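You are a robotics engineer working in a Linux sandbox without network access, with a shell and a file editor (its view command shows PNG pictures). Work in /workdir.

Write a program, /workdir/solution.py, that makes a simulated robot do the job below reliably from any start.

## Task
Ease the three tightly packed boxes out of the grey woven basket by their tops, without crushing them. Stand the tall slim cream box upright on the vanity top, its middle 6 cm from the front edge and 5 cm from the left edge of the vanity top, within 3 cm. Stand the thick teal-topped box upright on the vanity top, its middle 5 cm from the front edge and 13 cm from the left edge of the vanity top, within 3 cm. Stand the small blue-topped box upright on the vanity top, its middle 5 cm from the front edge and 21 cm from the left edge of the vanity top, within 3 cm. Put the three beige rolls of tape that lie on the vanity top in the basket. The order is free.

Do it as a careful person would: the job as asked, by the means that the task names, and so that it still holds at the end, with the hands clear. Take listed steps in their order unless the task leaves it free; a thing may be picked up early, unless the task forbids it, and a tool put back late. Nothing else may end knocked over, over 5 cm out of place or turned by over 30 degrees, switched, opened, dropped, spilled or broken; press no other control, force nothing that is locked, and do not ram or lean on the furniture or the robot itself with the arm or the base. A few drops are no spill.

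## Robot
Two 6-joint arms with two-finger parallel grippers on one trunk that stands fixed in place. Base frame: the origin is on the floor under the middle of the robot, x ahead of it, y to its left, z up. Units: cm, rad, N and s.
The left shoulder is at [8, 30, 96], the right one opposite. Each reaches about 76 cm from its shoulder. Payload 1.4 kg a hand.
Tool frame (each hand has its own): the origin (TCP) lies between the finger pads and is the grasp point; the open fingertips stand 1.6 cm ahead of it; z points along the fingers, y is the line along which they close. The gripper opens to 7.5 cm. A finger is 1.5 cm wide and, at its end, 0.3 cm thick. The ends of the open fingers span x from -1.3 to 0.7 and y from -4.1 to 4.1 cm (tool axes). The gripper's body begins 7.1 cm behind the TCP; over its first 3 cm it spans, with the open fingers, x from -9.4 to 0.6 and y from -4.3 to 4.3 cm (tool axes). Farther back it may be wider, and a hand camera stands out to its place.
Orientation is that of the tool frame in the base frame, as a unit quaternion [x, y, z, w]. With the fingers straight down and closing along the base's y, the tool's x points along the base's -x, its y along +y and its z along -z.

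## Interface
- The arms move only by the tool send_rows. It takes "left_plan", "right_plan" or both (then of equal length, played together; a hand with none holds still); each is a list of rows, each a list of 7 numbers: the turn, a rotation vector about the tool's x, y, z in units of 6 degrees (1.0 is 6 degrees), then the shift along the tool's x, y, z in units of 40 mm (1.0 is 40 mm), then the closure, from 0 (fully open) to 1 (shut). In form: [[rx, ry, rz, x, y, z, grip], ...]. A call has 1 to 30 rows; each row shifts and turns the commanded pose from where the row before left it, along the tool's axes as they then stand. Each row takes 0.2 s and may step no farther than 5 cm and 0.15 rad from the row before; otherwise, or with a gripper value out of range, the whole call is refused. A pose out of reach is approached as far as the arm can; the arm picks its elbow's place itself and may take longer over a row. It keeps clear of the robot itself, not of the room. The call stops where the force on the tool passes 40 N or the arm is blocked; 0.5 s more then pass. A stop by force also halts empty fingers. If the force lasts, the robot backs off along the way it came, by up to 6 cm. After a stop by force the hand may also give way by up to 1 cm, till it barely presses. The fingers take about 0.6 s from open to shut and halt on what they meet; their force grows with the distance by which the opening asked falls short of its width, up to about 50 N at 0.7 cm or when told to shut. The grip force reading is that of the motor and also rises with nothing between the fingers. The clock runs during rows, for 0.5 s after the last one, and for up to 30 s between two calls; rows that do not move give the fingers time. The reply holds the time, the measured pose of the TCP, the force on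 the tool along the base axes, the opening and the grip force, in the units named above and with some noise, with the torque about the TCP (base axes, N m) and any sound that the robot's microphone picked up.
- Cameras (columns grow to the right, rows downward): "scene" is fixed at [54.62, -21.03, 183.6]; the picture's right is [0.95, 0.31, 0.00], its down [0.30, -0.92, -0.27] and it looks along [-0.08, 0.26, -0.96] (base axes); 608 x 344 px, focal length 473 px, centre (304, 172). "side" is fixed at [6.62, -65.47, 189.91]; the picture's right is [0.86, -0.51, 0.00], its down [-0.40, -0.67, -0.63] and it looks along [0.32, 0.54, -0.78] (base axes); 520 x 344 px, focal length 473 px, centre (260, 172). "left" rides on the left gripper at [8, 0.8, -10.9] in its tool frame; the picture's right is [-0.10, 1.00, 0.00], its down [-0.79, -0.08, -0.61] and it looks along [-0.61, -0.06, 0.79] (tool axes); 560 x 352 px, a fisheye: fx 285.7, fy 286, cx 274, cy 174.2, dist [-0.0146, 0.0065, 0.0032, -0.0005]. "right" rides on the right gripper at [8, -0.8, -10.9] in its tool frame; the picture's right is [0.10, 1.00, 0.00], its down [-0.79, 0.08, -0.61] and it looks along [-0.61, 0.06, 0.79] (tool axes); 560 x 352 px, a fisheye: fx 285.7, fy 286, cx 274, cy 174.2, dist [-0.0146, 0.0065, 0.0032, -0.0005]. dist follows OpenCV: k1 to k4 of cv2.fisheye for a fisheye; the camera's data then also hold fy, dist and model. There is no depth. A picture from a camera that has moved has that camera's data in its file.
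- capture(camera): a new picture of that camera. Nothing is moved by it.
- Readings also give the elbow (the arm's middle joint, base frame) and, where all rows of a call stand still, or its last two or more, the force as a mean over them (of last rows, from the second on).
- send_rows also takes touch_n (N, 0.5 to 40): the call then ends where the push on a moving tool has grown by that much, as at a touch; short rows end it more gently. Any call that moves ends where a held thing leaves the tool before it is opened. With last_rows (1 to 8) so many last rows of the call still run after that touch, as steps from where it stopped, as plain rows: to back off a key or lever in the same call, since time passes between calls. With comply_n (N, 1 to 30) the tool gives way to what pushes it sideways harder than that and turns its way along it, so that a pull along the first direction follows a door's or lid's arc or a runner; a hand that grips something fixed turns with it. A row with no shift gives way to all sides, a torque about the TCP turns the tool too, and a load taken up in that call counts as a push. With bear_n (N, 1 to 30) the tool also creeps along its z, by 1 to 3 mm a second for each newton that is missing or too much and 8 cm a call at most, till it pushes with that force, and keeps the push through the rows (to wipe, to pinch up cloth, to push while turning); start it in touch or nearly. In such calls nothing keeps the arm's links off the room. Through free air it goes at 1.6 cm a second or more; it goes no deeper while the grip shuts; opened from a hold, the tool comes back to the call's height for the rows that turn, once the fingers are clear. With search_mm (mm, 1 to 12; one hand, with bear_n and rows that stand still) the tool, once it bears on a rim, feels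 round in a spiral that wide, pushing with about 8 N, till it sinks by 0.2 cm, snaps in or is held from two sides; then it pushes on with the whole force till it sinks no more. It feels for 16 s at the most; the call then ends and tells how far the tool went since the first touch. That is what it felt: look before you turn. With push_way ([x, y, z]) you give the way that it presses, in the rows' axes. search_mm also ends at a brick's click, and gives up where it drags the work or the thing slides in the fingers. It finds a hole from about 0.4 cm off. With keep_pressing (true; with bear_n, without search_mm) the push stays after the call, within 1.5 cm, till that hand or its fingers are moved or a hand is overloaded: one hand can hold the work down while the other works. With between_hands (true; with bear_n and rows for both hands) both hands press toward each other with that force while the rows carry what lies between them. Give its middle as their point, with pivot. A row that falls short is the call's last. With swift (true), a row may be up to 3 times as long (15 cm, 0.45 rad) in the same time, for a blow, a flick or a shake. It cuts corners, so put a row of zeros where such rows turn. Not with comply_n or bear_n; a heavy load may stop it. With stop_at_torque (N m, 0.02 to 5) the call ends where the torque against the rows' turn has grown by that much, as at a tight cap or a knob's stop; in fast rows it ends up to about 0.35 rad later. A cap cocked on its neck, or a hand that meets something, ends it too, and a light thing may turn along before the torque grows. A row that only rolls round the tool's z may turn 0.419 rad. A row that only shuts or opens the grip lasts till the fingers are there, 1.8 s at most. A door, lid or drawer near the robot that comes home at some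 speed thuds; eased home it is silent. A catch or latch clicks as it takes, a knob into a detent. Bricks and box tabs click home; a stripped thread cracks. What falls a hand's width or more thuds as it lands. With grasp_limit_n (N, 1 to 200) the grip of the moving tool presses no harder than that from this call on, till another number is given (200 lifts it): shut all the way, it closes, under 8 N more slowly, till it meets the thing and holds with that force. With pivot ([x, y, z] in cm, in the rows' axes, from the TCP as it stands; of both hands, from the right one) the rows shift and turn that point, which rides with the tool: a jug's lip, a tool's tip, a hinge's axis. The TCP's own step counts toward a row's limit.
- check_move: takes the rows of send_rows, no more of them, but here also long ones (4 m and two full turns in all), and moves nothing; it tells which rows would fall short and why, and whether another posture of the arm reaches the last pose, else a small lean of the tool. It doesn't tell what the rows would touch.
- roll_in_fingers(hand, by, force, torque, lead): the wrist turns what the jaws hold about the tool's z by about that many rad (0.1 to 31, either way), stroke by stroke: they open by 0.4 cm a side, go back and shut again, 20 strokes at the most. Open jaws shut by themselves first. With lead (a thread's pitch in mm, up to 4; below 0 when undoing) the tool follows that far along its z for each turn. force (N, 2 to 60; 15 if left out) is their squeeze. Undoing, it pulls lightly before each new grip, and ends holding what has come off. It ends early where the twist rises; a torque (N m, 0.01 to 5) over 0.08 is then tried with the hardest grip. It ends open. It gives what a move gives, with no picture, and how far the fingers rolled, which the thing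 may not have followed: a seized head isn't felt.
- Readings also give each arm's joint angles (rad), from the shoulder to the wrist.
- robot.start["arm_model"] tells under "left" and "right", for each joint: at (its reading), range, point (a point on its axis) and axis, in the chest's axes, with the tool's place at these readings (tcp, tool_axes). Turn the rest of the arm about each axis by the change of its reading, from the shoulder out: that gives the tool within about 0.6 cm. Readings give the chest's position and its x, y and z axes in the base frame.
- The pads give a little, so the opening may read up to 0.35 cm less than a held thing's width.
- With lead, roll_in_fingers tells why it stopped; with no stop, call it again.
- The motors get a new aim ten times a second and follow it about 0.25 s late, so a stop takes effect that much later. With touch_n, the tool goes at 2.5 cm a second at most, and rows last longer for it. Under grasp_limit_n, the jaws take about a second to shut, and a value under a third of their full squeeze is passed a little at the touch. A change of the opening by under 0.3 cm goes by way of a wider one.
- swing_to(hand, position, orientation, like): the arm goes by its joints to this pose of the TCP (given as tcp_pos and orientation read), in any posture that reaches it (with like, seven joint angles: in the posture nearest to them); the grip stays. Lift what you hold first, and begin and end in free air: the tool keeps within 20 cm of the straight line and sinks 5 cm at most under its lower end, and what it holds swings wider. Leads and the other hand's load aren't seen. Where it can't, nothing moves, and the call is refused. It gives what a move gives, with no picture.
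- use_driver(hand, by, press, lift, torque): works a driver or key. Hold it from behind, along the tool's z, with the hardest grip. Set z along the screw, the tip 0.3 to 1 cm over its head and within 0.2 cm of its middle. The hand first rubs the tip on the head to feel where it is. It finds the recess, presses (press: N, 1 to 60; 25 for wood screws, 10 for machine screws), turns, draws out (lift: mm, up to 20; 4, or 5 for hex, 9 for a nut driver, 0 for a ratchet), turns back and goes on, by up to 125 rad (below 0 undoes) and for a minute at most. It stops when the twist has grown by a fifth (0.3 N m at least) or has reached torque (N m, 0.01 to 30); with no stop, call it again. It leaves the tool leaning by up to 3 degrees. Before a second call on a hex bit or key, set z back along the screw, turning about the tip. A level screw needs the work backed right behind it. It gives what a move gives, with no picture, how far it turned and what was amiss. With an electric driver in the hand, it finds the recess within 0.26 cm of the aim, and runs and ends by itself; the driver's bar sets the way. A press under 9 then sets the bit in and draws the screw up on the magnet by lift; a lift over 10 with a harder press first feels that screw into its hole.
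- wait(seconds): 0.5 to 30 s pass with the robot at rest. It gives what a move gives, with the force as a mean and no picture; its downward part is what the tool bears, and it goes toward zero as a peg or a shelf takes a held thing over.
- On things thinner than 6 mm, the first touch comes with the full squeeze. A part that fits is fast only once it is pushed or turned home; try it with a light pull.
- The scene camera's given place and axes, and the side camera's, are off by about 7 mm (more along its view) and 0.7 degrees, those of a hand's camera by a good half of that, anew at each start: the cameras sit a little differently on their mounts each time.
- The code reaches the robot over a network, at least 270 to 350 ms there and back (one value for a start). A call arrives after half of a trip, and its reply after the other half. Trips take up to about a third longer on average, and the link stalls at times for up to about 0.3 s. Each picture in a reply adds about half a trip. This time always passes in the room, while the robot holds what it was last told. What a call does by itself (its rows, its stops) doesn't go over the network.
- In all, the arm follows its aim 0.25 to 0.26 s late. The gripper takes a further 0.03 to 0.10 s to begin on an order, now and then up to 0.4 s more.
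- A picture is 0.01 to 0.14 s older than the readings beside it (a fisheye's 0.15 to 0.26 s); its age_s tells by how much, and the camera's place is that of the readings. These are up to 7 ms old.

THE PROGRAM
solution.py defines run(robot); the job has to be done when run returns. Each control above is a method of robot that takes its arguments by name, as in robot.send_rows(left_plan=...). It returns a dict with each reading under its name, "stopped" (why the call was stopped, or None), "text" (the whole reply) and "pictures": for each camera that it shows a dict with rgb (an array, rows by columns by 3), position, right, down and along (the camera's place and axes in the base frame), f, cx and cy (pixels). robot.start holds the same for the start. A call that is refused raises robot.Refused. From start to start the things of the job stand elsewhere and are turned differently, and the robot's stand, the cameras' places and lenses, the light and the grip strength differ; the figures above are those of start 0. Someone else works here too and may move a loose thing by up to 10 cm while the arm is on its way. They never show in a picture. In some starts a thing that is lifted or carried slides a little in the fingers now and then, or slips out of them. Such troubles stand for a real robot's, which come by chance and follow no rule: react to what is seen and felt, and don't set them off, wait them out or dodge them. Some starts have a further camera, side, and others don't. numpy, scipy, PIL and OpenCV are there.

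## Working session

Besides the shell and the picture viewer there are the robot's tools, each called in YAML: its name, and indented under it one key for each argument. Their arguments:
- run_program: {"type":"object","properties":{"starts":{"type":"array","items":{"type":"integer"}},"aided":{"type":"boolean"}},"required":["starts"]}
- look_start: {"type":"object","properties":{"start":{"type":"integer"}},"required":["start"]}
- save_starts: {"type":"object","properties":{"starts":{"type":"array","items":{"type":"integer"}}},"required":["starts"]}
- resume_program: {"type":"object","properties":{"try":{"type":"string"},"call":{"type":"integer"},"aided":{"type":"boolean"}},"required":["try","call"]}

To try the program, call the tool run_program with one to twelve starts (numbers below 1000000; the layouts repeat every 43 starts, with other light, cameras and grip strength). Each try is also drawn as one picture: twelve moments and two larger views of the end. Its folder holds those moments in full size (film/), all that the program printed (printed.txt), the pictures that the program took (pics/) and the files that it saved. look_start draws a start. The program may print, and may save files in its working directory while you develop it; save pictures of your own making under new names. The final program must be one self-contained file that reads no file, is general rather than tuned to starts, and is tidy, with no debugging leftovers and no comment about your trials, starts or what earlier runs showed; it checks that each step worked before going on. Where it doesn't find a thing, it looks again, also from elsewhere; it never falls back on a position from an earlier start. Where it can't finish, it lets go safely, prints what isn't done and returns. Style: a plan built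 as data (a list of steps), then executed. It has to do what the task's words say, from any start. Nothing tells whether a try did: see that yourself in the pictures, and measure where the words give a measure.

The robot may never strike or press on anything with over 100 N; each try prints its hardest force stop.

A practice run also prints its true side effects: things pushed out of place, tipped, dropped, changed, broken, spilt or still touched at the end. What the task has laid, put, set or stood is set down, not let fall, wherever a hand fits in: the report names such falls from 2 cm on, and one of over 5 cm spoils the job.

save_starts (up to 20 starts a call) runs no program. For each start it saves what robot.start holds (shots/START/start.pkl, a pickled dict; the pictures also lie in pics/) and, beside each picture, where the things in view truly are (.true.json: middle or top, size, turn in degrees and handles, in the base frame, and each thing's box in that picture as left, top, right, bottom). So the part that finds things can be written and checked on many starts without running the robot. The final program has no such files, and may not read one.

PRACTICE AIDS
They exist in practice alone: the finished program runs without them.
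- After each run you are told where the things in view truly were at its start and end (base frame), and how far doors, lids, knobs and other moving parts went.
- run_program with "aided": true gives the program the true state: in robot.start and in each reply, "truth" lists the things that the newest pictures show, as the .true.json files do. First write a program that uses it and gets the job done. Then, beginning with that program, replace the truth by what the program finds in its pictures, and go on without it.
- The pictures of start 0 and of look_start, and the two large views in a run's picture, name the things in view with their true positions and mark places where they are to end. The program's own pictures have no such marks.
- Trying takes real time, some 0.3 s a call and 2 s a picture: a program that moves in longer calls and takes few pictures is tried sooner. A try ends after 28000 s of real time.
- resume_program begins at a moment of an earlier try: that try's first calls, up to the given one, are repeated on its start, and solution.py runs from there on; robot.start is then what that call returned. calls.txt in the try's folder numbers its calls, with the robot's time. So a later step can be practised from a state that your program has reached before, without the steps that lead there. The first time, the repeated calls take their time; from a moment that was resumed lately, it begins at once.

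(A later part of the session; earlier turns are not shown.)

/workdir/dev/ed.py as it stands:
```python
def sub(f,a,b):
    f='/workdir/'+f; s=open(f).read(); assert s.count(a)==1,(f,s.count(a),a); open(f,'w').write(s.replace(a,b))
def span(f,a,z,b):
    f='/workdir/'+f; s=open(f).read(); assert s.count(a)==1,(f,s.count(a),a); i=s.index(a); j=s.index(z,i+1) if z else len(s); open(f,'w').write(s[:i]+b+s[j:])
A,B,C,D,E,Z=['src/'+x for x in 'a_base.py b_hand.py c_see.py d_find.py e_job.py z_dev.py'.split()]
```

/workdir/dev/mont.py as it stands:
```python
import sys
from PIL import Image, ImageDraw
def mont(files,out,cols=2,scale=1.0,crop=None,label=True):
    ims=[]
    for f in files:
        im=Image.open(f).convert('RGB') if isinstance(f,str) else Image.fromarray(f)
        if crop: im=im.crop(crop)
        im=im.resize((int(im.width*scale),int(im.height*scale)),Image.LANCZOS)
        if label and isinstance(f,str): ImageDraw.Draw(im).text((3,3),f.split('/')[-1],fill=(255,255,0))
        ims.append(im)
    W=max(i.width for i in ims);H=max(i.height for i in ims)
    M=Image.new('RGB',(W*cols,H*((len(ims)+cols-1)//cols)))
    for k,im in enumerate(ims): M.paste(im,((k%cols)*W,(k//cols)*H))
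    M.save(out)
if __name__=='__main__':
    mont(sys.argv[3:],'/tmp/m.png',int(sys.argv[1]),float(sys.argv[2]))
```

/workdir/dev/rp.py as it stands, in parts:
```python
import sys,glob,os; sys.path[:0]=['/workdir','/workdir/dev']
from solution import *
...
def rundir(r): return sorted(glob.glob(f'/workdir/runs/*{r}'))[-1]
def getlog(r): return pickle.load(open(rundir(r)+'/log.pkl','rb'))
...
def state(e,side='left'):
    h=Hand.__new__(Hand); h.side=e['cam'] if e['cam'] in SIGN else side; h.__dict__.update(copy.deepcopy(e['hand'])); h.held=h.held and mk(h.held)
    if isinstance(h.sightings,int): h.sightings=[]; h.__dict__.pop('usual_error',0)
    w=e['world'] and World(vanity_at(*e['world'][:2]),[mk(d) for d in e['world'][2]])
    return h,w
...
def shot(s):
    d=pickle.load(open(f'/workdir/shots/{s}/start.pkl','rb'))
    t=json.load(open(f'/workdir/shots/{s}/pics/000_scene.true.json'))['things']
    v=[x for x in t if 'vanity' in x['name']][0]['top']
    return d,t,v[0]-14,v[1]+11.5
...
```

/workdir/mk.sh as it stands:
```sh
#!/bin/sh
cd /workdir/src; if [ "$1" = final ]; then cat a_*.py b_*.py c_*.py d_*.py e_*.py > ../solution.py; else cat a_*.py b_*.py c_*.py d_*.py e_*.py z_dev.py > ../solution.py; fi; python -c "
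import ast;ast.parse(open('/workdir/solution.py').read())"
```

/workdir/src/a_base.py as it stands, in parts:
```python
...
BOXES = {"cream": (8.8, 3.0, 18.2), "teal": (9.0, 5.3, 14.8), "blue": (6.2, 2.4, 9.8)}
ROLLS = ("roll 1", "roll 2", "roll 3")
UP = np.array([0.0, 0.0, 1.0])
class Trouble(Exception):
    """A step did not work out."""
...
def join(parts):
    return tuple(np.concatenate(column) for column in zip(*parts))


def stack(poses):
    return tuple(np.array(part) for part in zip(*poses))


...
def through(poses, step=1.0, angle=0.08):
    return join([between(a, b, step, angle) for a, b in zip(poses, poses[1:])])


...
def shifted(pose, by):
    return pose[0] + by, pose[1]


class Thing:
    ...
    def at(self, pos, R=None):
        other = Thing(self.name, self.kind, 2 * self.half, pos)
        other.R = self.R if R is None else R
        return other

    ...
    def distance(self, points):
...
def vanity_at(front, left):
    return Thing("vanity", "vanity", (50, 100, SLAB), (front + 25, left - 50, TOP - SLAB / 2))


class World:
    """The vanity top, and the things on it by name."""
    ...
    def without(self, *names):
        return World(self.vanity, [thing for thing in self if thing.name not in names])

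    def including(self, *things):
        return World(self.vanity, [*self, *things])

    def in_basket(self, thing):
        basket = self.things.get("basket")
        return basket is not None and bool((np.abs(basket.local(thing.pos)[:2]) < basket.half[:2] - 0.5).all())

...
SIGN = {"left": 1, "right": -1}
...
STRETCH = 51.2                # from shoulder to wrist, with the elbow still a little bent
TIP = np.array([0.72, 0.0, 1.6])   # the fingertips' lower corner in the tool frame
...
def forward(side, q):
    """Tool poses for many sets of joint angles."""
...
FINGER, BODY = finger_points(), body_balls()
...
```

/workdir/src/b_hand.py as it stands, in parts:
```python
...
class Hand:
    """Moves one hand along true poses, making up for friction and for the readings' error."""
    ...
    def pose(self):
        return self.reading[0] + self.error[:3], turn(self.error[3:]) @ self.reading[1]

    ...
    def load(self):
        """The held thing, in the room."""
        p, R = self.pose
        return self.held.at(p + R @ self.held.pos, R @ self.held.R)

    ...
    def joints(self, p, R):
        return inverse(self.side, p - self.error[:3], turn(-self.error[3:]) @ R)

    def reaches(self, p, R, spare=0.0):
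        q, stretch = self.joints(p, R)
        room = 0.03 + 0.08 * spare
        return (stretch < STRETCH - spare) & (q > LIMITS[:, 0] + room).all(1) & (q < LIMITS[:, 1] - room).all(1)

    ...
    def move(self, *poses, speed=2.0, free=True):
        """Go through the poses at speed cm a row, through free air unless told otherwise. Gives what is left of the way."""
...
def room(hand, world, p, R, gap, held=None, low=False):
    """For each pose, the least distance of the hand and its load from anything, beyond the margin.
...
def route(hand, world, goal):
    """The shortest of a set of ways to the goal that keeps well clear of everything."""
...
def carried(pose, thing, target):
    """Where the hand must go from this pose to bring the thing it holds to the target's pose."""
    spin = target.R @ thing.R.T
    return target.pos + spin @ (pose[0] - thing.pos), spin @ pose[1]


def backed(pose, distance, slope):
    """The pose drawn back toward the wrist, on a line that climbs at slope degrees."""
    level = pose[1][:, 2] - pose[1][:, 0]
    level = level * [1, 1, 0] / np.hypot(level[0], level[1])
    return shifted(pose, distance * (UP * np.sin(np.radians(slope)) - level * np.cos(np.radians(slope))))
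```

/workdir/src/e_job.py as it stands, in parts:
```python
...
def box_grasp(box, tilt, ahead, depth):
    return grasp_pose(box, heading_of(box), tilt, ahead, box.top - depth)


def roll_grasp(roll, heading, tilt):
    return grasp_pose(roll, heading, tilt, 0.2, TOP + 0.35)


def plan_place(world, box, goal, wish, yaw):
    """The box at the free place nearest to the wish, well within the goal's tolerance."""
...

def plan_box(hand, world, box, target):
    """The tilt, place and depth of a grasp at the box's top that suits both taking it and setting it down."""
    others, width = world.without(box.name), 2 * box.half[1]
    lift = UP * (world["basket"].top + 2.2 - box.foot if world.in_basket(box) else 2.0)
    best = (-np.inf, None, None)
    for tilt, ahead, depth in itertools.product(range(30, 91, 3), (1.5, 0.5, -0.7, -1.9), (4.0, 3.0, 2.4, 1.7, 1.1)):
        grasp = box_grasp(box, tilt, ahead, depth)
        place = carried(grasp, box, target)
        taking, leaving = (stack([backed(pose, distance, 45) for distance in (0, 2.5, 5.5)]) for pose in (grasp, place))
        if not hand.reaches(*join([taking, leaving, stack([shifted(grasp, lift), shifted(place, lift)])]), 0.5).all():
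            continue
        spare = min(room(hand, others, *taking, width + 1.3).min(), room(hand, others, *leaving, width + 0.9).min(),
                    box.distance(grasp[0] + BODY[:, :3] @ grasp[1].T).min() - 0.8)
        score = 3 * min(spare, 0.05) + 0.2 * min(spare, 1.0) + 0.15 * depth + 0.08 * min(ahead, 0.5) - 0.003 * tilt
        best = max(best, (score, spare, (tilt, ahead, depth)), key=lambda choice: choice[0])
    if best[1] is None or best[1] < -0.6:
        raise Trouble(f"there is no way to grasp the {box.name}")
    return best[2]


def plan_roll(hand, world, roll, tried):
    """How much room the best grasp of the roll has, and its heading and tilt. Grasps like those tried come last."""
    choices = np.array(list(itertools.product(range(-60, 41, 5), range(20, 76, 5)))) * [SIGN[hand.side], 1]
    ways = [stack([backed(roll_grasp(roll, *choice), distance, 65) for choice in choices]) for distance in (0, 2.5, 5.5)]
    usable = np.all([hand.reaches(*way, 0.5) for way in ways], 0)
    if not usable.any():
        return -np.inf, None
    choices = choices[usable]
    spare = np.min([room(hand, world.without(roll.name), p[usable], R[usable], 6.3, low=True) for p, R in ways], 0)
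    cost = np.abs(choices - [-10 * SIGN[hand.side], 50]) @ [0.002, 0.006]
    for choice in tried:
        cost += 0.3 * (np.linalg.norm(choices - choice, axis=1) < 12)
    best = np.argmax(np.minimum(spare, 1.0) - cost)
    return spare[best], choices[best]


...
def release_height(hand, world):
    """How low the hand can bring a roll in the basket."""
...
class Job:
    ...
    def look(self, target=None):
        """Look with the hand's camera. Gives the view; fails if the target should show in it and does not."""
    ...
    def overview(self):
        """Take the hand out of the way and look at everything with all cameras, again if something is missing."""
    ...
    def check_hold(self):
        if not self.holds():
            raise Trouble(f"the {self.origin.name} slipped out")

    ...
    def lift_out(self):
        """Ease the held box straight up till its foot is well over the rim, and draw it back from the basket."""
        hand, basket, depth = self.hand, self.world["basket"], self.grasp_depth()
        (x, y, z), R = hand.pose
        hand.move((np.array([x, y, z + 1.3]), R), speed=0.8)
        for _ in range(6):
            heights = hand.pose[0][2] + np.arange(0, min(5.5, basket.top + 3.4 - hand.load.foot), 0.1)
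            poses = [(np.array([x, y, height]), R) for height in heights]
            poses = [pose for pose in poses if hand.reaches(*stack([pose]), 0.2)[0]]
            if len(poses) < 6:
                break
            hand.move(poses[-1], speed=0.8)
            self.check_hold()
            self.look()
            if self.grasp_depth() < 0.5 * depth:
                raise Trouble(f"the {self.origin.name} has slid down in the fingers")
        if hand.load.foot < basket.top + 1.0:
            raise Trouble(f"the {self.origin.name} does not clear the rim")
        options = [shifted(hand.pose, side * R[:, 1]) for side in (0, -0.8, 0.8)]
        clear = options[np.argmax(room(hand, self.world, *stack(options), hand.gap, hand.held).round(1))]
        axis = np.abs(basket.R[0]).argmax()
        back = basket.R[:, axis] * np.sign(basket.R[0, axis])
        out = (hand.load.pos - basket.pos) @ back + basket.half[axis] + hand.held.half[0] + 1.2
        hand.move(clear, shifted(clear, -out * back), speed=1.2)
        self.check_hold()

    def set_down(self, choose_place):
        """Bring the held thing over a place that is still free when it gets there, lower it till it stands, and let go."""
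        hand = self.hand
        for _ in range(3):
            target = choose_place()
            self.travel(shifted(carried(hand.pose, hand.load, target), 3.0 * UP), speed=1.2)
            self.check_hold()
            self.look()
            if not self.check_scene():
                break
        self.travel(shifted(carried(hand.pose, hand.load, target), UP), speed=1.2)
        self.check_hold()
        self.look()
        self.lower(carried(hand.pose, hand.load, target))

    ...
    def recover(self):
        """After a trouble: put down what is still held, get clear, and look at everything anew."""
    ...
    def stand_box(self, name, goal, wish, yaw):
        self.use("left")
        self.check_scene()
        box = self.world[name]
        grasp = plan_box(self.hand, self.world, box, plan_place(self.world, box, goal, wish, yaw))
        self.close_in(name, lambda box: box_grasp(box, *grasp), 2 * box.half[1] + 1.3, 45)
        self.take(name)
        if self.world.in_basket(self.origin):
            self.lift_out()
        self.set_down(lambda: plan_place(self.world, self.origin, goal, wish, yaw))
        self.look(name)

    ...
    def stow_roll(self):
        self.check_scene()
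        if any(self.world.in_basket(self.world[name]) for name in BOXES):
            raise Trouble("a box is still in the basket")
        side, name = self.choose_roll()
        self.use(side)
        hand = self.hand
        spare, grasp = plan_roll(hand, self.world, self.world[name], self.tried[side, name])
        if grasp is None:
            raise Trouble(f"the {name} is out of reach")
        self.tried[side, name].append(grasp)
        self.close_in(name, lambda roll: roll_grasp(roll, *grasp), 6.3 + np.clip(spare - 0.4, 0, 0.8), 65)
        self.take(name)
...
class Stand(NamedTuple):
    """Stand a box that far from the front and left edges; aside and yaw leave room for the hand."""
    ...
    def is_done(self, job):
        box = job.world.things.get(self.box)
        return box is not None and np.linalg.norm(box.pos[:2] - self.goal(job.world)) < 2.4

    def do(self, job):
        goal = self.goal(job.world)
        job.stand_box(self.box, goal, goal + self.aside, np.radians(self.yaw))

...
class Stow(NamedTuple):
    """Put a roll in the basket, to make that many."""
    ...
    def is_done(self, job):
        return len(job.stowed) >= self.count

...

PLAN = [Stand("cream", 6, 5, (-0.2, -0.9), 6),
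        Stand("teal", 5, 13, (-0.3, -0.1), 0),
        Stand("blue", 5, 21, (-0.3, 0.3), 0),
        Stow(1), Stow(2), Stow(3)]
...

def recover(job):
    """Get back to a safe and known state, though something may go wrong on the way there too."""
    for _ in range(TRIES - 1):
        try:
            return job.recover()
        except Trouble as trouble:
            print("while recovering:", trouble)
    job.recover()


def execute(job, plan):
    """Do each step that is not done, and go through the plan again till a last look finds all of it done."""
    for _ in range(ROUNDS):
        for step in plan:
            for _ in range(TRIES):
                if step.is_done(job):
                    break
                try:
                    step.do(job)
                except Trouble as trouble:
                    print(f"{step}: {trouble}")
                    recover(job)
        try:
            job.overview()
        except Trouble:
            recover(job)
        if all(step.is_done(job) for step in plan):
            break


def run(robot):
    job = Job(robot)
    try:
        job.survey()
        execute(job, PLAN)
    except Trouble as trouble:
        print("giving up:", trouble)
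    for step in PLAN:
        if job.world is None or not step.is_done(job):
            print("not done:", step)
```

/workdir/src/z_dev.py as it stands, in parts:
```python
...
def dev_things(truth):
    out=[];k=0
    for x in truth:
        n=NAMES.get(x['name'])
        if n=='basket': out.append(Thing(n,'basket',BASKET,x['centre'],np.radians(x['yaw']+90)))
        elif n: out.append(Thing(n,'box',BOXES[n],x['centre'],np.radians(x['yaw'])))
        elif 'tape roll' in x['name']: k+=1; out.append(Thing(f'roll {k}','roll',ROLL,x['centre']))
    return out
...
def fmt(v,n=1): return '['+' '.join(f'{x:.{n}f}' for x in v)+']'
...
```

```bash
cd /workdir && cp -r src bak/src3 && cat > /tmp/e1.py <<'EOF'
import sys; sys.path.insert(0,'/workdir/dev')
from ed import *
span(E,'def plan_box(','def plan_roll(','''def plan_box(hand, world, box, target):
    """The tilt, place and depth of a grasp at the box's top that suits both taking it and setting it down."""
    others, width = world.without(box.name), 2 * box.half[1]
    lift = UP * (world["basket"].top + 3.0 - box.foot if world.in_basket(box) else 2.0)
    best = (-np.inf, None, None)
    for tilt, ahead, depth in itertools.product(range(30, 91, 3), (1.5, 0.5, -0.7, -1.9), (4.0, 3.0, 2.4, 1.7, 1.1)):
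        grasp = box_grasp(box, tilt, ahead, depth)
        place = carried(grasp, box, target)
        taking = stack([backed(grasp, distance, 60) for distance in (0, 2.5, 5.0, 7.5)])
        leaving = stack([backed(place, distance, 45) for distance in (0, 2.5, 5.5)])
        slack = STRETCH - hand.joints(*stack([shifted(grasp, lift)]))[1][0]
        if slack < -0.7 or not hand.reaches(*join([taking, leaving, stack([shifted(place, 3 * UP)])]), 0.5).all():
            continue
        spare = min(room(hand, others, *taking, width + 1.3).min(), room(hand, others, *leaving, width + 0.9).min(),
                    box.distance(grasp[0] + BODY[:, :3] @ grasp[1].T).min() - 0.8)
        score = (3 * min(spare, 0.05) + 0.2 * min(spare, 1.0) + 0.15 * min(slack, 1.8)
                 + 0.15 * depth + 0.12 * min(ahead, 0.5) - 0.003 * tilt)
        best = max(best, (score, spare, (tilt, ahead, depth)), key=lambda choice: choice[0])
    if best[1] is None or best[1] < -0.9:
        raise Trouble(f"there is no way to grasp the {box.name}")
    return best[2]


''')
sub(E,'2 * box.half[1] + 1.3, 45)','2 * box.half[1] + 1.3, 60)')
span(E,'        options = [shifted(hand.pose, side * R[:, 1])','    def set_down(','''        axis = np.abs(basket.R[0]).argmax()
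        back = -basket.R[:, axis] * np.sign(basket.R[0, axis])
        out = (basket.pos - hand.load.pos) @ back + basket.half[axis] + hand.held.half[0] + 1.2
        rise = max(basket.top + 3.4 - hand.load.foot, 0.0)
        options = [shifted(hand.pose, rise * (UP + back) + side * R[:, 1]) for side in (0, -0.8, 0.8)]
        clear = options[np.argmax(room(hand, self.world, *stack(options), hand.gap, hand.held).round(1))]
        hand.move(clear, shifted(clear, (out - rise) * back + UP), speed=1.2)
        self.check_hold()
        self.look()

''')
sub(E,'"""Ease the held box straight up till its foot is well over the rim, and draw it back from the basket."""','"""Ease the held box straight up till its foot is over the rim, and draw it back from the basket, still climbing."""')
sub(E,'''        if any(self.world.in_basket(self.world[name]) for name in BOXES):
            raise Trouble("a box is still in the basket")
''','')
sub(E,'''    def do(self, job):
        goal = self.goal(job.world)
''','''    def is_ready(self, job):
        return True

    def do(self, job):
        goal = self.goal(job.world)
''')
sub(E,'''    def do(self, job):
        job.stow_roll()
''','''    def is_ready(self, job):
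        emptied = all(name in job.world.things and not job.world.in_basket(job.world[name]) for name in BOXES)
        return emptied and len(job.stowed) == self.count - 1

    def do(self, job):
        job.stow_roll()
''')
span(E,'PLAN = [Stand','def recover(job)','''PLAN = [Stand("cream", 6, 5, (-1.1, 0.5), 13),
        Stand("teal", 5, 13, (-0.3, 1.0), 5),
        Stand("blue", 5, 21, (-0.4, 1.2), 0),
        Stow(1), Stow(2), Stow(3)]
TRIES = 6


''')
sub(E,'''    for _ in range(TRIES - 1):
        try:
            return job.recover()''','''    for _ in range(2):
        try:
            return job.recover()''')
span(E,'def execute(','def run(','''def execute(job, plan):
    """Do the first step that is still open, again and again, till a last look all round finds none."""
    tries, checked = dict.fromkeys(plan, 0), False
    while True:
        step = next((step for step in plan if tries[step] < TRIES and step.is_ready(job) and not step.is_done(job)), None)
        if step is None and checked:
            return
        checked = step is None
        try:
            if step is None:
                job.overview()
            else:
                tries[step] += 1
                step.do(job)
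        except Trouble as trouble:
            print(f"{step or 'last look'}: {trouble}")
            recover(job)


''')
EOF
python /tmp/e1.py && ./mk.sh && cat > /tmp/t25.py <<'EOF'
import sys; sys.path.insert(0,'/workdir/dev')
from rp import *
import time
def mkhand(side,err=np.zeros(6)):
    h=Hand.__new__(Hand); h.side=side; h.error=err; h.sightings=[]; return h
for s in (35,37,11,24,28,5,23,15,6,18):
  for err in (np.zeros(6),np.array([-1,0,-3,0,.05,0])):
    d,t,F,L=shot(s); w=World(vanity_at(F,L),dev_things(t)); out=[]
    h=mkhand('left',err)
    for st in PLAN[:3]:
        g=st.goal(w); tg=plan_place(w,w[st.box],g,g+st.aside,np.radians(st.yaw))
        try:
            gr=plan_box(h,w,w[st.box],tg); pose=box_grasp(w[st.box],*gr)
            sp=room(h,w.without(st.box),*stack([backed(pose,x,60) for x in (0,2.5,5,7.5)]),2*tg.half[1]+1.3).min()
            sl=room(h,w.without(st.box),*stack([backed(carried(pose,w[st.box],tg),x,45) for x in (0,2.5,5)]),2*tg.half[1]+.9).min()
            out.append(f'{gr} {sp:.1f} {sl:.1f} {fmt(tg.pos[:2]-g)}')
        except Trouble as e: out.append(str(e))
        w=w.including(tg.at(tg.pos+[.5,-.2,0]))
    hs={sd:mkhand(sd,err) for sd in SIGN}
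    print(s,round(F),round(L),' | '.join(out)); print('      ',*[f'{sd} h{release_height(x,w)-86.2:.1f} '+fmt([plan_roll(x,w,w[r],[])[0] for r in ROLLS]) for sd,x in hs.items()])
EOF
python /tmp/t25.py
```

```text
35 47 20 (75, 1.5, 3.0) 0.1 0.2 [-1.1 0.5] | (66, 0.5, 4.0) 0.6 0.4 [-0.5 1.0] | (69, 0.5, 1.1) 0.0 0.7 [-0.4 1.2]
       left h8.5 [0.5 1.0 1.4] right h7.2 [0.6 1.5 1.1]
35 47 20 (78, 0.5, 3.0) 0.1 0.4 [-1.1 0.5] | (66, 0.5, 4.0) 0.6 0.4 [-0.5 1.0] | (72, 0.5, 1.1) 0.0 0.8 [-0.4 1.2]
       left h8.6 [0.4 1.0 1.4] right h7.2 [0.6 1.5 1.1]
37 47 25 (69, 0.5, 3.0) 0.1 0.4 [-1.1 0.5] | (66, 0.5, 4.0) 0.8 0.4 [-0.5 1.0] | (63, 0.5, 1.1) 0.0 0.6 [-0.4 1.2]
       left h7.9 [0.7 -0.0 1.1] right h7.4 [0.7 0.6 0.8]
37 47 25 (72, 0.5, 3.0) 0.1 0.4 [-1.1 0.5] | (66, 0.5, 4.0) 0.8 0.4 [-0.5 1.0] | (66, 0.5, 1.1) 0.0 0.7 [-0.4 1.2]
       left h8.1 [0.7 -0.0 1.1] right h7.8 [0.7 0.6 0.8]
11 47 30 (66, 0.5, 3.0) 0.1 0.3 [-1.1 0.5] | (66, 0.5, 4.0) 1.9 0.4 [-0.5 1.0] | (60, 1.5, 1.1) 0.0 0.1 [-0.4 1.2]
       left h7.0 [0.3 1.4 1.5] right h7.7 [0.3 1.5 1.1]
11 47 30 (69, 0.5, 3.0) 0.1 0.4 [-1.1 0.5] | (66, 0.5, 4.0) 1.9 0.4 [-0.5 1.0] | (63, 1.5, 1.1) 0.0 0.2 [-0.4 1.2]
       left h7.0 [0.3 1.4 1.5] right h8.1 [0.3 1.5 1.1]
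24 52 15 (90, 0.5, 3.0) 0.1 0.5 [-1.1 0.5] | (78, 0.5, 4.0) 0.8 0.5 [-0.5 1.0] | (87, 0.5, 1.1) 0.0 0.9 [-0.4 1.2]
       left h14.5 [0.3 1.1 1.3] right h7.6 [0.5 1.5 1.1]
24 52 15 (90, 0.5, 3.0) 0.1 0.5 [-1.1 0.5] | (84, 0.5, 4.0) 0.5 0.5 [-0.5 1.0] | (87, 0.5, 1.1) 0.0 0.9 [-0.4 1.2]
       left h14.6 [0.3 1.1 1.3] right h7.8 [0.5 1.5 1.1]
28 52 20 (84, 0.5, 3.0) 0.1 0.5 [-1.1 0.5] | (75, 1.5, 4.0) 0.2 0.1 [-0.5 1.0] | (81, 1.5, 1.1) 0.0 0.4 [-0.4 1.2]
       left h9.3 [0.3 1.3 1.3] right h7.9 [0.6 1.3 1.1]
28 52 20 (87, 0.5, 3.0) 0.1 0.5 [-1.1 0.5] | (78, 1.5, 4.0) 0.2 0.1 [-0.5 1.0] | (81, 1.5, 1.1) 0.0 0.4 [-0.4 1.2]
       left h9.3 [0.3 1.3 1.3] right h7.9 [0.6 1.3 1.1]
5 52 25 (81, 0.5, 3.0) 0.1 0.5 [-1.1 0.5] | (72, 0.5, 4.0) 1.9 0.4 [-0.3 1.0] | (75, 0.5, 1.1) 0.0 0.9 [-0.4 1.2]
       left h8.4 [-0.4 1.3 1.5] right h8.1 [-0.4 1.5 1.1]
5 52 25 (87, 1.5, 3.0) 0.1 0.2 [-1.1 0.5] | (75, 0.5, 4.0) 1.9 0.4 [-0.3 1.0] | (81, 0.5, 1.1) 0.0 1.0 [-0.4 1.2]
       left h8.6 [-0.4 1.3 1.2] right h8.2 [-0.4 1.5 1.1]
23 52 30 (75, 1.5, 3.0) 0.1 0.2 [-1.1 0.5] | (66, 0.5, 4.0) 0.8 0.4 [-0.5 1.0] | (66, 0.5, 1.1) 0.0 0.7 [-0.4 1.2]
       left h8.1 [0.7 1.1 1.0] right h8.8 [0.7 1.1 1.0]
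23 52 30 (78, 1.5, 3.0) 0.1 0.2 [-1.1 0.5] | (69, 0.5, 4.0) 0.5 0.4 [-0.5 1.0] | (69, 0.5, 1.1) 0.0 0.7 [-0.4 1.2]
       left h8.2 [0.7 1.1 1.0] right h8.8 [0.7 1.1 1.0]
15 57 20 (90, 0.5, 3.0) 0.1 0.5 [-1.1 0.5] | (84, 0.5, 4.0) 0.4 0.5 [-0.5 1.0] | (87, 0.5, 1.1) 0.0 0.9 [-0.4 1.2]
       left h14.6 [-0.2 0.1 0.2] right h8.6 [0.6 0.6 0.7]
15 57 20 (90, -0.7, 3.0) 0.1 1.0 [-1.1 0.5] | (90, 0.5, 4.0) 0.3 0.5 [-0.5 1.0] | (87, -0.7, 1.1) 0.0 1.4 [-0.4 1.2]
       left h14.8 [-0.2 0.1 0.0] right h8.7 [0.6 0.5 0.7]
6 57 25 (90, 0.5, 3.0) 0.1 0.5 [-1.1 0.5] | (78, 0.5, 4.0) 0.3 0.5 [-0.5 1.0] | (84, 0.5, 1.1) 0.0 0.9 [-0.4 1.2]
       left h9.1 [0.5 -0.0 0.6] right h9.2 [0.6 0.5 0.9]
6 57 25 (90, 0.5, 3.0) 0.1 0.5 [-1.1 0.5] | (81, 0.5, 4.0) 0.3 0.5 [-0.5 1.0] | (87, 0.5, 1.1) 0.0 0.9 [-0.4 1.2]
       left h9.2 [0.5 -0.0 0.4] right h9.5 [0.6 0.4 0.9]
18 57 30 (84, 0.5, 3.0) 0.1 0.5 [-1.1 0.5] | (75, 0.5, 4.0) 0.2 0.5 [-0.5 1.0] | (78, 0.5, 1.1) 0.0 0.8 [-0.4 1.2]
       left h8.6 [0.5 0.9 1.1] right hinf [0.6 0.9 0.6]
18 57 30 (87, 0.5, 3.0) 0.1 0.5 [-1.1 0.5] | (78, 0.5, 4.0) 0.2 0.5 [-0.5 1.0] | (81, 0.5, 1.1) 0.0 0.9 [-0.4 1.2]
       left h9.1 [0.5 0.9 1.1] right hinf [0.6 0.9 0.6]
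```

run_program:
  starts: [108,101,104]
  aided: true

```text
start 108: the program ran to its end; ended at 330 s after 223 calls; force stops 0; side effects: boxed tipped; boxed on the floor; felt basket was pushed out of place; picture: runs/025_start108/film.png
truly, at the start (base frame, cm): scent refill box middle [62.2, 6.2, 94.5], turned 0.0 degrees; vanity top left end top [61.0, 13.5, 85.0], turned -90.0 degrees; cotton buds box middle [62.2, 10.6, 92.8], turned 0.0 degrees; gauze box middle [62.2, 3.3, 90.3], turned 0.0 degrees; plaster tape roll middle [55.5, -2.5, 85.8], turned -90.0 degrees; woven basket middle [62.2, 7.5, 89.4], turned -90.0 degrees; plaster tape roll middle [49.7, -3.5, 85.8], turned -90.0 degrees; plaster tape roll middle [49.7, -11.2, 85.8], turned -6.0 degrees; hand brush middle [40.2, 53.2, 74.8], turned -90.0 degrees; dustpan middle [43.2, 53.2, 73.6], turned -90.0 degrees; hand cream sachet middle [60.0, -60.0, 85.2], turned -90.0 degrees; squeezed toothpaste tube middle [51.9, -69.0, 85.9], turned -90.0 degrees; candle glass middle [54.8, 40.8, 111.7], turned -90.0 degrees; squeezed toothpaste tube cap middle [58.8, -69.0, 86.7], turned -90.0 degrees; first aid tin middle [51.2, 51.8, 111.1], turned -90.0 degrees
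truly, at the end (base frame, cm): scent refill box middle [53.4, 20.9, 94.1], turned 12.0 degrees; vanity top left end top [61.0, 13.5, 85.0], turned -90.0 degrees; cotton buds box middle [44.5, -26.8, 4.5], turned 10.0 degrees; gauze box middle [49.0, 3.5, 89.9], turned 0.0 degrees; plaster tape roll middle [55.1, -4.1, 85.8], turned -70.0 degrees; woven basket middle [57.5, 5.0, 89.4], turned -86.0 degrees; plaster tape roll middle [58.1, 4.7, 86.2], turned -45.0 degrees; plaster tape roll middle [49.7, -11.2, 85.8], turned -6.0 degrees; room spray bottle middle [55.4, 28.3, 117.9], turned -160.0 degrees; squeezed toothpaste tube middle [51.9, -69.0, 85.9], turned -90.0 degrees; hand cream sachet middle [60.0, -60.0, 85.2], turned -90.0 degrees; spray trigger middle [54.5, 30.8, 123.8], turned to -0.0 degrees (shut 0.0, open 22.0); squeezed toothpaste tube cap middle [58.8, -69.0, 86.7], turned -90.0 degrees; candle glass middle [54.8, 40.8, 111.7], turned -90.0 degrees
truly, parts that move: first aid tin lid turns from 0 (shut) to 100 (open) degrees: -0 at the start, -0 to -0 on the way, -0 at the end; spray trigger turns from 0 (shut) to 22 (open) degrees: -0 at the start, -0 to -0 on the way, -0 at the end; soap dispenser pump slides from 0 (shut) to 14 (open) mm: -0 at the start, -0 to -0 on the way, -0 at the end; left vanity door turns from 0 (shut) to 88 (open) degrees: 0 at the start, 0 to 0 on the way, 0 at the end
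stand the cream box 6 cm from the front edge and 5 cm from the left edge: the cream has slid down in the fingers
put roll 2 of 3 in the basket: the basket has moved
while recovering: there is no free way
while recovering: there is no free way
giving up: there is no free way
not done: stand the teal box 5 cm from the front edge and 13 cm from the left edge
not done: stand the blue box 5 cm from the front edge and 21 cm from the left edge
not done: put roll 2 of 3 in the basket
not done: put roll 3 of 3 in the basket

start 101: the program ran to its end; ended at 518 s after 332 calls; force stops 0; side effects: none; picture: runs/025_start101/film.png
truly, at the start (base frame, cm): scent refill box middle [72.2, 2.2, 94.5], turned 0.0 degrees; vanity top left end top [71.0, 8.5, 85.0], turned -90.0 degrees; cotton buds box middle [72.2, 6.6, 92.8], turned 0.0 degrees; gauze box middle [72.2, -0.7, 90.3], turned 0.0 degrees; plaster tape roll middle [65.5, -6.5, 85.8], turned -90.0 degrees; woven basket middle [72.2, 3.5, 89.4], turned -90.0 degrees; plaster tape roll middle [59.7, -7.5, 85.8], turned -90.0 degrees; plaster tape roll middle [59.7, -13.5, 85.8], turned -90.0 degrees; hand brush middle [50.2, 48.2, 74.8], turned -90.0 degrees; dustpan middle [53.2, 48.2, 73.6], turned -90.0 degrees; candle glass middle [64.8, 35.8, 111.7], turned -90.0 degrees; first aid tin middle [61.2, 46.8, 111.1], turned -90.0 degrees; first aid tin lid middle [61.2, 46.8, 115.5], turned to -0.0 degrees (shut 0.0, open 100.0)
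truly, at the end (base frame, cm): scent refill box middle [61.5, 15.5, 94.1], turned 13.0 degrees; vanity top left end top [71.0, 8.5, 85.0], turned -90.0 degrees; cotton buds box middle [61.6, 8.0, 92.4], turned 5.0 degrees; gauze box middle [62.1, 0.2, 89.9], turned -2.0 degrees; plaster tape roll middle [74.1, 0.5, 87.5], turned -84.0 degrees; woven basket middle [71.8, 3.7, 89.4], turned -90.0 degrees; plaster tape roll middle [70.2, 6.1, 86.2], turned 114.0 degrees; plaster tape roll middle [71.3, 1.6, 87.2], turned -13.0 degrees; room spray bottle middle [65.4, 23.3, 117.9], turned -160.0 degrees; first aid tin middle [61.2, 46.8, 111.1], turned -90.0 degrees; candle glass middle [64.8, 35.8, 111.7], turned -90.0 degrees; spray trigger middle [64.5, 25.8, 123.8], turned to -0.0 degrees (shut 0.0, open 22.0); first aid tin lid middle [61.2, 46.8, 115.5], turned to -0.0 degrees (shut 0.0, open 100.0); hand brush middle [50.2, 48.2, 74.8], turned -90.0 degrees
truly, parts that move: first aid tin lid turns from 0 (shut) to 100 (open) degrees: -0 at the start, -0 to -0 on the way, -0 at the end; spray trigger turns from 0 (shut) to 22 (open) degrees: -0 at the start, -0 to -0 on the way, -0 at the end; soap dispenser pump slides from 0 (shut) to 14 (open) mm: -0 at the start, -0 to -0 on the way, -0 at the end; green purge knob turns from 0 (shut) to 90 (open) degrees: 0 at the start, 0 to 0 on the way, 0 at the end; heater stop valve turns from 0 (shut) to 90 (open) degrees: 90 at the start, 90 to 90 on the way, 90 at the end; left vanity door turns from 0 (shut) to 88 (open) degrees: 0 at the start, 0 to 0 on the way, 0 at the end; basin tap lever turns from 0 (shut) to 25 (open) degrees: -0 at the start, -0 to -0 on the way, -0 at the end
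stand the blue box 5 cm from the front edge and 21 cm from the left edge: a move was stopped: stopped in row 7 (left hand): the held thing left the tool; the commanded pose is now the measured one
stand the blue box 5 cm from the front edge and 21 cm from the left edge: the blue does not clear the rim
stand the blue box 5 cm from the front edge and 21 cm from the left edge: a move was stopped: stopped in row 7 (left hand): the held thing left the tool; the commanded pose is now the measured one

start 104: the program ran to its end; ended at 343 s after 221 calls; force stops 0; side effects: none; picture: runs/025_start104/film.png
truly, at the start (base frame, cm): scent refill box middle [72.2, 12.7, 94.5], turned 0.0 degrees; vanity top left end top [71.0, 18.5, 85.0], turned -90.0 degrees; cotton buds box middle [72.2, 17.1, 92.8], turned 0.0 degrees; gauze box middle [72.2, 9.8, 90.3], turned 0.0 degrees; plaster tape roll middle [65.5, 4.0, 85.8], turned -90.0 degrees; woven basket middle [72.2, 14.0, 89.4], turned -90.0 degrees; plaster tape roll middle [59.7, 3.0, 85.8], turned -90.0 degrees; plaster tape roll middle [60.9, -3.9, 85.8], turned -1.0 degrees; hand cream sachet middle [70.0, -55.0, 85.2], turned -90.0 degrees; squeezed toothpaste tube middle [61.9, -64.0, 85.9], turned -90.0 degrees; hand brush middle [50.2, 58.2, 74.8], turned -90.0 degrees; candle glass middle [64.8, 45.8, 111.7], turned -90.0 degrees; dustpan middle [53.2, 58.2, 73.6], turned -90.0 degrees; room spray bottle middle [65.4, 33.3, 117.9], turned -160.0 degrees
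truly, at the end (base frame, cm): scent refill box middle [62.8, 25.1, 94.1], turned 11.0 degrees; vanity top left end top [71.0, 18.5, 85.0], turned -90.0 degrees; cotton buds box middle [61.8, 18.1, 92.4], turned 1.0 degrees; gauze box middle [61.6, 10.1, 89.9], turned -3.0 degrees; plaster tape roll middle [70.2, 10.6, 87.2], turned -72.0 degrees; woven basket middle [72.6, 13.9, 89.4], turned -89.0 degrees; plaster tape roll middle [71.4, 17.2, 87.8], turned 64.0 degrees; plaster tape roll middle [73.8, 12.0, 86.2], turned 76.0 degrees; room spray bottle middle [65.4, 33.3, 117.9], turned -160.0 degrees; spray trigger middle [64.5, 35.8, 123.8], turned to -0.0 degrees (shut 0.0, open 22.0); candle glass middle [64.8, 45.8, 111.7], turned -90.0 degrees; squeezed toothpaste tube middle [61.9, -64.0, 85.9], turned -90.0 degrees
truly, parts that move: spray trigger turns from 0 (shut) to 22 (open) degrees: -0 at the start, -0 to -0 on the way, -0 at the end; soap dispenser pump slides from 0 (shut) to 14 (open) mm: -0 at the start, -0 to -0 on the way, -0 at the end; first aid tin lid turns from 0 (shut) to 100 (open) degrees: -0 at the start, -0 to -0 on the way, -0 at the end; heater stop valve turns from 0 (shut) to 90 (open) degrees: 90 at the start, 90 to 90 on the way, 90 at the end; basin tap lever turns from 0 (shut) to 25 (open) degrees: -0 at the start, -0 to -0 on the way, -0 at the end; basin tap heat collar turns from 45 (shut) to -45 (open) degrees: 0 at the start, 0 to 0 on the way, 0 at the end; left vanity door turns from 0 (shut) to 88 (open) degrees: 0 at the start, 0 to 0 on the way, 0 at the end
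stand the cream box 6 cm from the front edge and 5 cm from the left edge: the cream is not where it should be
```

```bash
cd /workdir && grep -v "look#[0-9]* fixed" runs/025_start108/log.txt | cut -c1-170 | awk '/== stow_roll/{f=1} f'
```

```text
== stow_roll t229
  plan_drop left [-0.8 -0.4 94.1] az 30 tilt 66
  plan_roll left roll 1 [50.9 -2.0 85.8] 1.22 [-10  50]
  plan_roll left roll 2 [56.6 -0.9 85.8] 0.18 [ 5 65]
  plan_roll left roll 3 [50.8 -9.7 85.8] 1.0 [-10  50]
  plan_drop right [0.1 -0.4 93.8] az 30 tilt 62
  plan_roll right roll 1 [50.9 -2.0 85.8] 1.14 [ 5 50]
  plan_roll right roll 2 [56.6 -0.9 85.8] 0.18 [ 5 65]
  plan_roll right roll 3 [50.8 -9.7 85.8] 1.12 [-5 50]
== use left t229
  plan_roll left roll 1 [50.9 -2.0 85.8] 1.22 [-10  50]
  look#65 t237 at [47.4 -1.7 93.2] err [0.1 0.7 0.8] [-4.3 -2.4 0.7]  bt:0.47 r1:0.62 r2:0.65 r3:0.75 tl:0.77 be:0.62
  look#66 t242 at [48.9 -1.7 89.5] err [0.0 0.7 0.8] [-4.2 -2.3 0.6]  bt:0.51 r1:0.62 r2:0.64 r3:0.71 tl:0.77 be:0.66
  look#67 t248 at [50.4 -2.0 87.3] err [0.0 0.7 0.9] [-4.2 -2.6 0.5]  bt:0.54 r1:0.64 r2:0.63 r3:0.70 tl:0.74 be:0.72
  look#68 t252 at [50.2 -1.9 86.8] err [0.1 0.8 0.8] [-4.2 -2.4 0.6]  bt:0.54 r1:0.64 r2:0.69 r3:0.70 tl:0.75 be:0.74
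  take roll 1 gap 5.05
  plan_drop left [-1.3 -1.4 93.8] az 25 tilt 58
    route slow 7.0s 2
      ~roll [61.4, 6.5, 95.9] 8
    load 0.67 depth 1.6 tilt -6 off[-0.6 0.3 -0.1] 0.2s
  look#69 t270 at [62.2 7.9 97.3] err [0.7 0.8 2.0] [-4.8 -4.7 0.1]  bt:0.46 tl:0.73 be:0.71
      ~roll [61.0, 6.8, 94.8] 7
  plan_drop left [0.3 -1.5 94.0] az 25 tilt 62
      ~roll [62.5, 7.3, 86.2] 0
== stow_roll t283
  plan_drop left [0.1 -1.0 94.0] az 25 tilt 62
  plan_roll left roll 2 [56.6 -0.9 85.8] 0.35 [ 0 75]
  plan_roll left roll 3 [50.8 -9.7 85.8] 1.36 [-10  50]
  plan_drop right [-0.6 0.1 94.0] az 40 tilt 62
  plan_roll right roll 2 [56.6 -0.9 85.8] 0.35 [ 0 75]
  plan_roll right roll 3 [50.8 -9.7 85.8] 1.1 [-5 50]
== use left t283
  plan_roll left roll 3 [50.8 -9.7 85.8] 1.36 [-10  50]
   HEARD 292.9 heard: thud, thud
      ~teal [44.5, -26.8, 4.5] 10.0 90
      ~blue [49.0, 3.5, 89.9] 0.0 0
      ~roll [55.1, -4.1, 85.8] 0
      ~basket [57.5, 5.0, 89.4] -86.0 0
      ~roll [58.1, 4.7, 86.2] 0
    GONE basket #74 1
    GONE basket #75 2
    GONE roll 2 #75 2
    GONE teal #75 2
    GONE blue #75 2
    seek basket 0.45 [58.5 6.5 89.4] 6
    GONE roll 2 #75 2
    GONE teal #75 2
    GONE blue #75 2
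    seek teal 0.06 [55.7 23.7 92.4] -3
    seek blue 0.60 [50.0 5.1 89.9] 3
   TROUBLE in stow_roll the basket has moved
== recover t294
== overview t300
    seek teal 0.07 [55.7 23.7 92.4] -3
    seek roll 2 0.53 [56.2 -2.5 85.8] 0
  look#78 t306 at [34.1 3.0 107.3] err [-0.1 -0.2 0.5] [-4.7 -1.6 0.9]  bt:0.58 r3:0.64 cm:0.71 be:0.78 r2:0.53
    seek teal 0.04 [55.7 23.7 92.4] -3
   TROUBLE in route there is no free way
   TROUBLE in overview there is no free way
   TROUBLE in recover there is no free way
== recover t306
== overview t312
    seek teal 0.05 [52.7 26.7 92.4] 24
  look#83 t317 at [34.1 3.7 106.7] err [-0.1 -0.1 0.4] [-4.7 -1.6 1.1]  bt:0.55 r3:0.66 cm:0.72 be:0.79 r2:0.53
    seek teal 0.04 [55.7 23.7 92.4] -3
   TROUBLE in route there is no free way
   TROUBLE in overview there is no free way
   TROUBLE in recover there is no free way
== recover t317
== overview t323
    seek teal 0.05 [52.7 26.7 92.4] 24
  look#88 t328 at [34.1 3.6 106.8] err [-0.1 -0.1 0.4] [-4.7 -1.8 1.0]  bt:0.56 r3:0.65 cm:0.73 be:0.79 r2:0.53
    seek teal 0.04 [55.7 23.7 92.4] -3
   TROUBLE in route there is no free way
   TROUBLE in overview there is no free way
   TROUBLE in recover there is no free way
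end t 328.1
```

View /workdir/runs/025_start108/film.png

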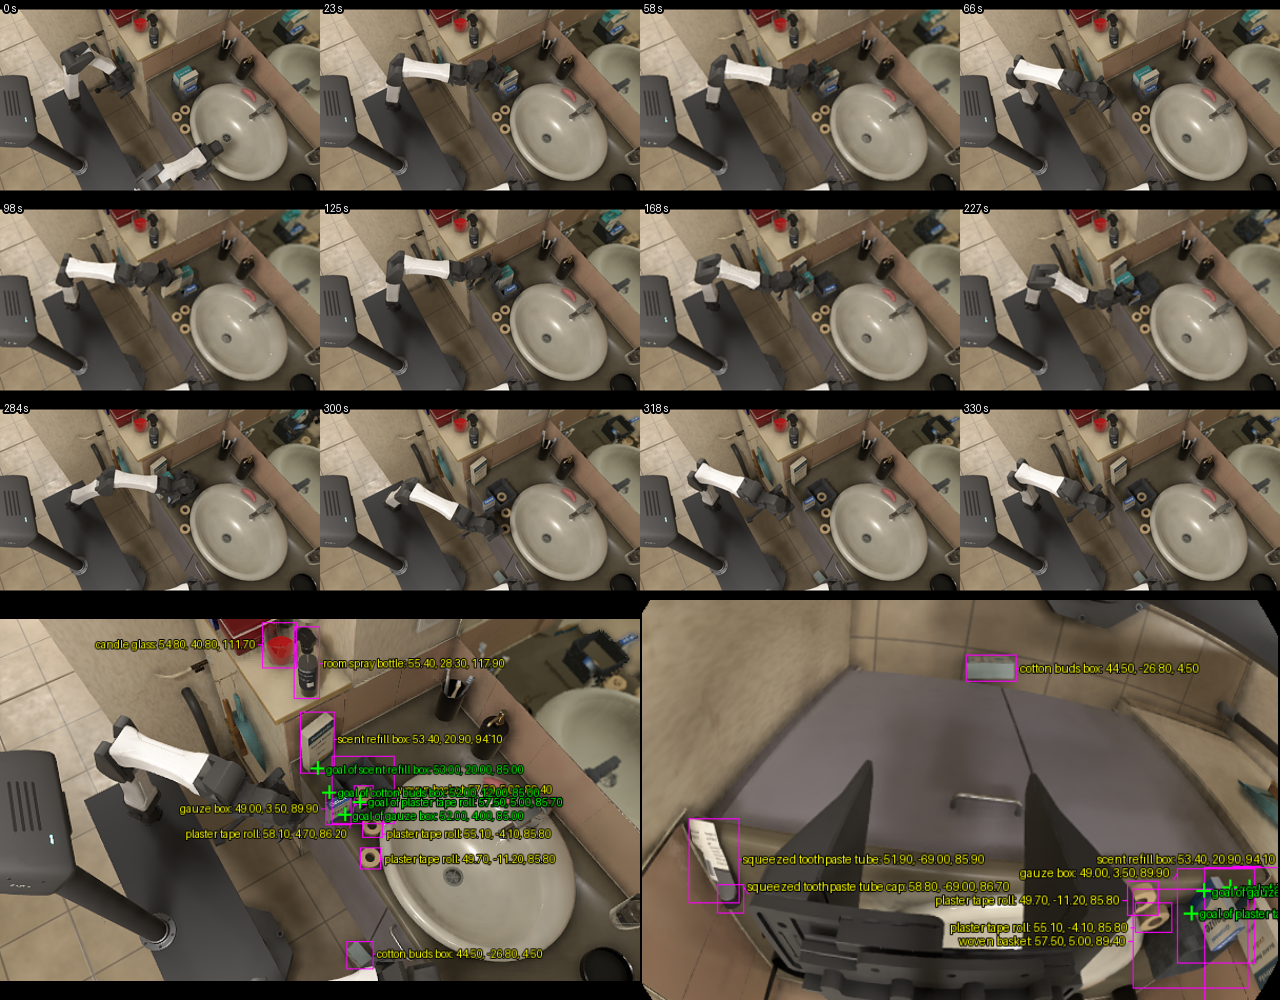

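```bash
cd /workdir && cat > /tmp/t20.py <<'EOF'
import sys; sys.path.insert(0,'/workdir/dev')
from rp import *
M=pickle.load(open(rundir('025_start108')+'/moves.pkl','rb'))
k=max(i for i,m in enumerate(M) if m['held']=='roll 1')
for i,m in list(enumerate(M))[k-5:k+5]:
    p0=forward('left',m['q0'][None])[0][0]; pe=forward('left',m['end'][None])[0][0]; pc=forward('left',m['cmd'][None])[0][0]
    print(i,m['held'],p0,pe,'cmd',pc,m['end'],m['left'],m['k'],m['n'],m['sag']*57,m['play']*57)
Lg=getlog('025_start108')
h,w=state(Lg[73]); print(h.pose[0],h.gap,h.error,[(t.name,t.pos) for t in w])
goal=backed(roll_grasp(w['roll 3'],-10,50),7.5,65)
way=route(h,w,goal); print([x[0] for x in way])
p,R=through([h.pose,*way],1.1,.1); fr=room(h,w,p,R,h.gap)
for a,b,c in zip(p,R,fr): print(a,(a+b@TIP)[2].round(2),c.round(2))
EOF
python /tmp/t20.py; python dev/rp.py 025_start108 69 70 71 73
```

```text
96 roll 1 [61.49  7.12 95.39] [62.29  7.27 95.91] cmd [62.58  7.25 96.29] [0.56 1.03 0.62 0.8  2.42 0.61] [ 0.19 -0.1  -0.57] {'speed': 1.0} 1 [-0.14 -0.01  0.25 -0.97  0.16 -0.26] [0.17 0.67 0.46 0.48 0.41 0.48]
97 roll 1 [62.29  7.27 95.91] [62.59  7.1  95.44] cmd [62.7   7.24 94.58] [0.56 1.02 0.67 0.74 2.43 0.6 ] [-0.11  0.07 -0.1 ] {'speed': 1.0} 1 [-0.14  0.43 -0.66 -0.1   0.18 -0.19] [0.17 0.98 0.18 0.18 0.42 0.43]
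98 roll 1 [62.59  7.1  95.44] [62.52  7.2  95.1 ] cmd [62.68  7.33 94.5 ] [0.56 1.04 0.62 0.78 2.43 0.6 ] [-0.04 -0.03  0.24] {'speed': 1.0} 1 [-0.13  0.35 -0.7  -0.04  0.14 -0.19] [0.17 0.93 0.21 0.23 0.39 0.43]
99 roll 1 [62.52  7.2  95.1 ] [62.29  7.33 95.08] cmd [62.63  7.1  96.42] [0.56 1.02 0.67 0.75 2.43 0.6 ] [ 0.19 -0.16  0.26] {'speed': 1.0} 1 [-0.11  0.77 -1.67  0.45  0.15 -0.22] [0.17 0.63 0.9  0.57 0.39 0.43]
100 roll 1 [62.29  7.33 95.08] [62.57  7.17 95.65] cmd [62.71  7.14 95.38] [0.56 1.05 0.6  0.79 2.43 0.6 ] [-0.09 -0.   -0.31] {'speed': 1.0} 1 [-0.12  0.62 -1.2   0.2   0.07 -0.21] [0.17 0.52 0.56 0.39 0.35 0.42]
101 roll 1 [62.57  7.17 95.65] [62.46  7.12 92.86] cmd [62.73  7.12 92.22] [0.57 1.01 0.79 0.63 2.43 0.61] [ 0.02  0.05 -0.86] {'speed': 0.7} 1 [-0.15  0.88 -1.14  0.1  -0.03 -0.26] [0.17 0.37 0.6  0.47 0.4  0.42]
102 None [62.45  7.1  92.71] [62.48  7.15 94.93] cmd [62.76  7.22 94.99] [0.56 1.04 0.64 0.77 2.42 0.6 ] [0.   0.02 0.41] {'speed': 1.0} 1 [-0.14  0.92 -1.49  0.37  0.08 -0.17] [0.17 0.4  0.85 0.66 0.32 0.37]
103 None [62.48  7.15 94.93] [47.23 -9.77 92.36] cmd [47.48 -9.85 91.97] [0.88 0.79 1.08 0.6  2.09 0.49] [-0.1  -0.08  0.44] {'speed': 2.5} 2 [-0.09  0.86 -1.72  0.65  0.08 -0.17] [0.13 0.35 0.68 0.46 0.32 0.37]
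104 None [47.19 -9.71 92.23] [43.57 -9.31 95.7 ] cmd [43.39 -8.97 96.15] [0.93 0.68 1.14 0.7  2.12 0.53] [-0.21  0.28  0.42] {'speed': 1.0} 1 [-0.07  0.35 -1.14  0.39  0.16 -0.14] [0.15 0.71 0.9  0.27 0.38 0.39]
105 None [43.57 -9.31 95.7 ] [ 34.19   3.15 106.73] cmd [ 34.11   3.34 107.4 ] [0.91 0.22 1.28 1.21 2.1  0.76] [-0.26  0.3  -0.55] {'speed': 2.5} 1 [-0.08  0.39 -0.87  0.58  0.1  -0.13] [0.16 0.68 0.71 0.41 0.42 0.4 ]
[63.17  7.96 96.88] 5.92 [ 0.69  0.81  1.95 -0.08 -0.08  0.  ] [('basket', array([62.87,  9.46, 89.4 ])), ('roll 2', array([56.56, -0.94, 85.8 ])), ('roll 3', array([50.85, -9.7 , 85.8 ])), ('cream', array([54.2 , 22.32, 94.1 ])), ('teal', array([52.69, 14.53, 92.4 ])), ('blue', array([54.21,  6.7 , 89.9 ]))]
[array([ 43.17,  -9.05, 102.73]), array([47.17, -9.05, 93.73])]
[62.37  7.28 97.11] 95.71 1.28
[61.57  6.6  97.35] 95.94 1.73
[60.77  5.92 97.58] 96.16 2.03
[59.97  5.24 97.82] 96.39 2.05
[59.17  4.56 98.05] 96.62 1.86
[58.37  3.88 98.28] 96.84 1.67
[57.57  3.2  98.52] 97.07 1.64
[56.77  2.52 98.75] 97.29 1.84
[55.97  1.84 98.99] 97.52 2.09
[55.17  1.16 99.22] 97.74 2.46
[54.37  0.48 99.45] 97.97 2.92
[53.57 -0.2  99.69] 98.2 3.45
[52.77 -0.88 99.92] 98.42 4.03
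[ 51.97  -1.57 100.15] 98.65 4.63
[ 51.17  -2.25 100.39] 98.88 5.26
[ 50.37  -2.93 100.62] 99.1 5.91
[ 49.57  -3.61 100.86] 99.33 6.63
[ 48.77  -4.29 101.09] 99.56 7.42
[ 47.97  -4.97 101.32] 99.78 8.27
[ 47.17  -5.65 101.56] 100.01 9.15
[ 46.37  -6.33 101.79] 100.24 10.07
[ 45.57  -7.01 102.03] 100.46 11.0
[ 44.77  -7.69 102.26] 100.69 11.96
[ 43.97  -8.37 102.49] 100.92 12.93
[ 43.17  -9.05 102.73] 101.15 13.91
[ 43.62  -9.05 101.73] 100.15 13.3
[ 44.06  -9.05 100.73] 99.15 12.75
[44.51 -9.05 99.73] 98.15 11.78
[44.95 -9.05 98.73] 97.15 10.72
[45.4  -9.05 97.73] 96.15 9.66
[45.84 -9.05 96.73] 95.15 8.6
[46.28 -9.05 95.73] 94.15 7.56
[46.73 -9.05 94.73] 93.15 6.51
[47.17 -9.05 93.73] 92.15 5.48
```

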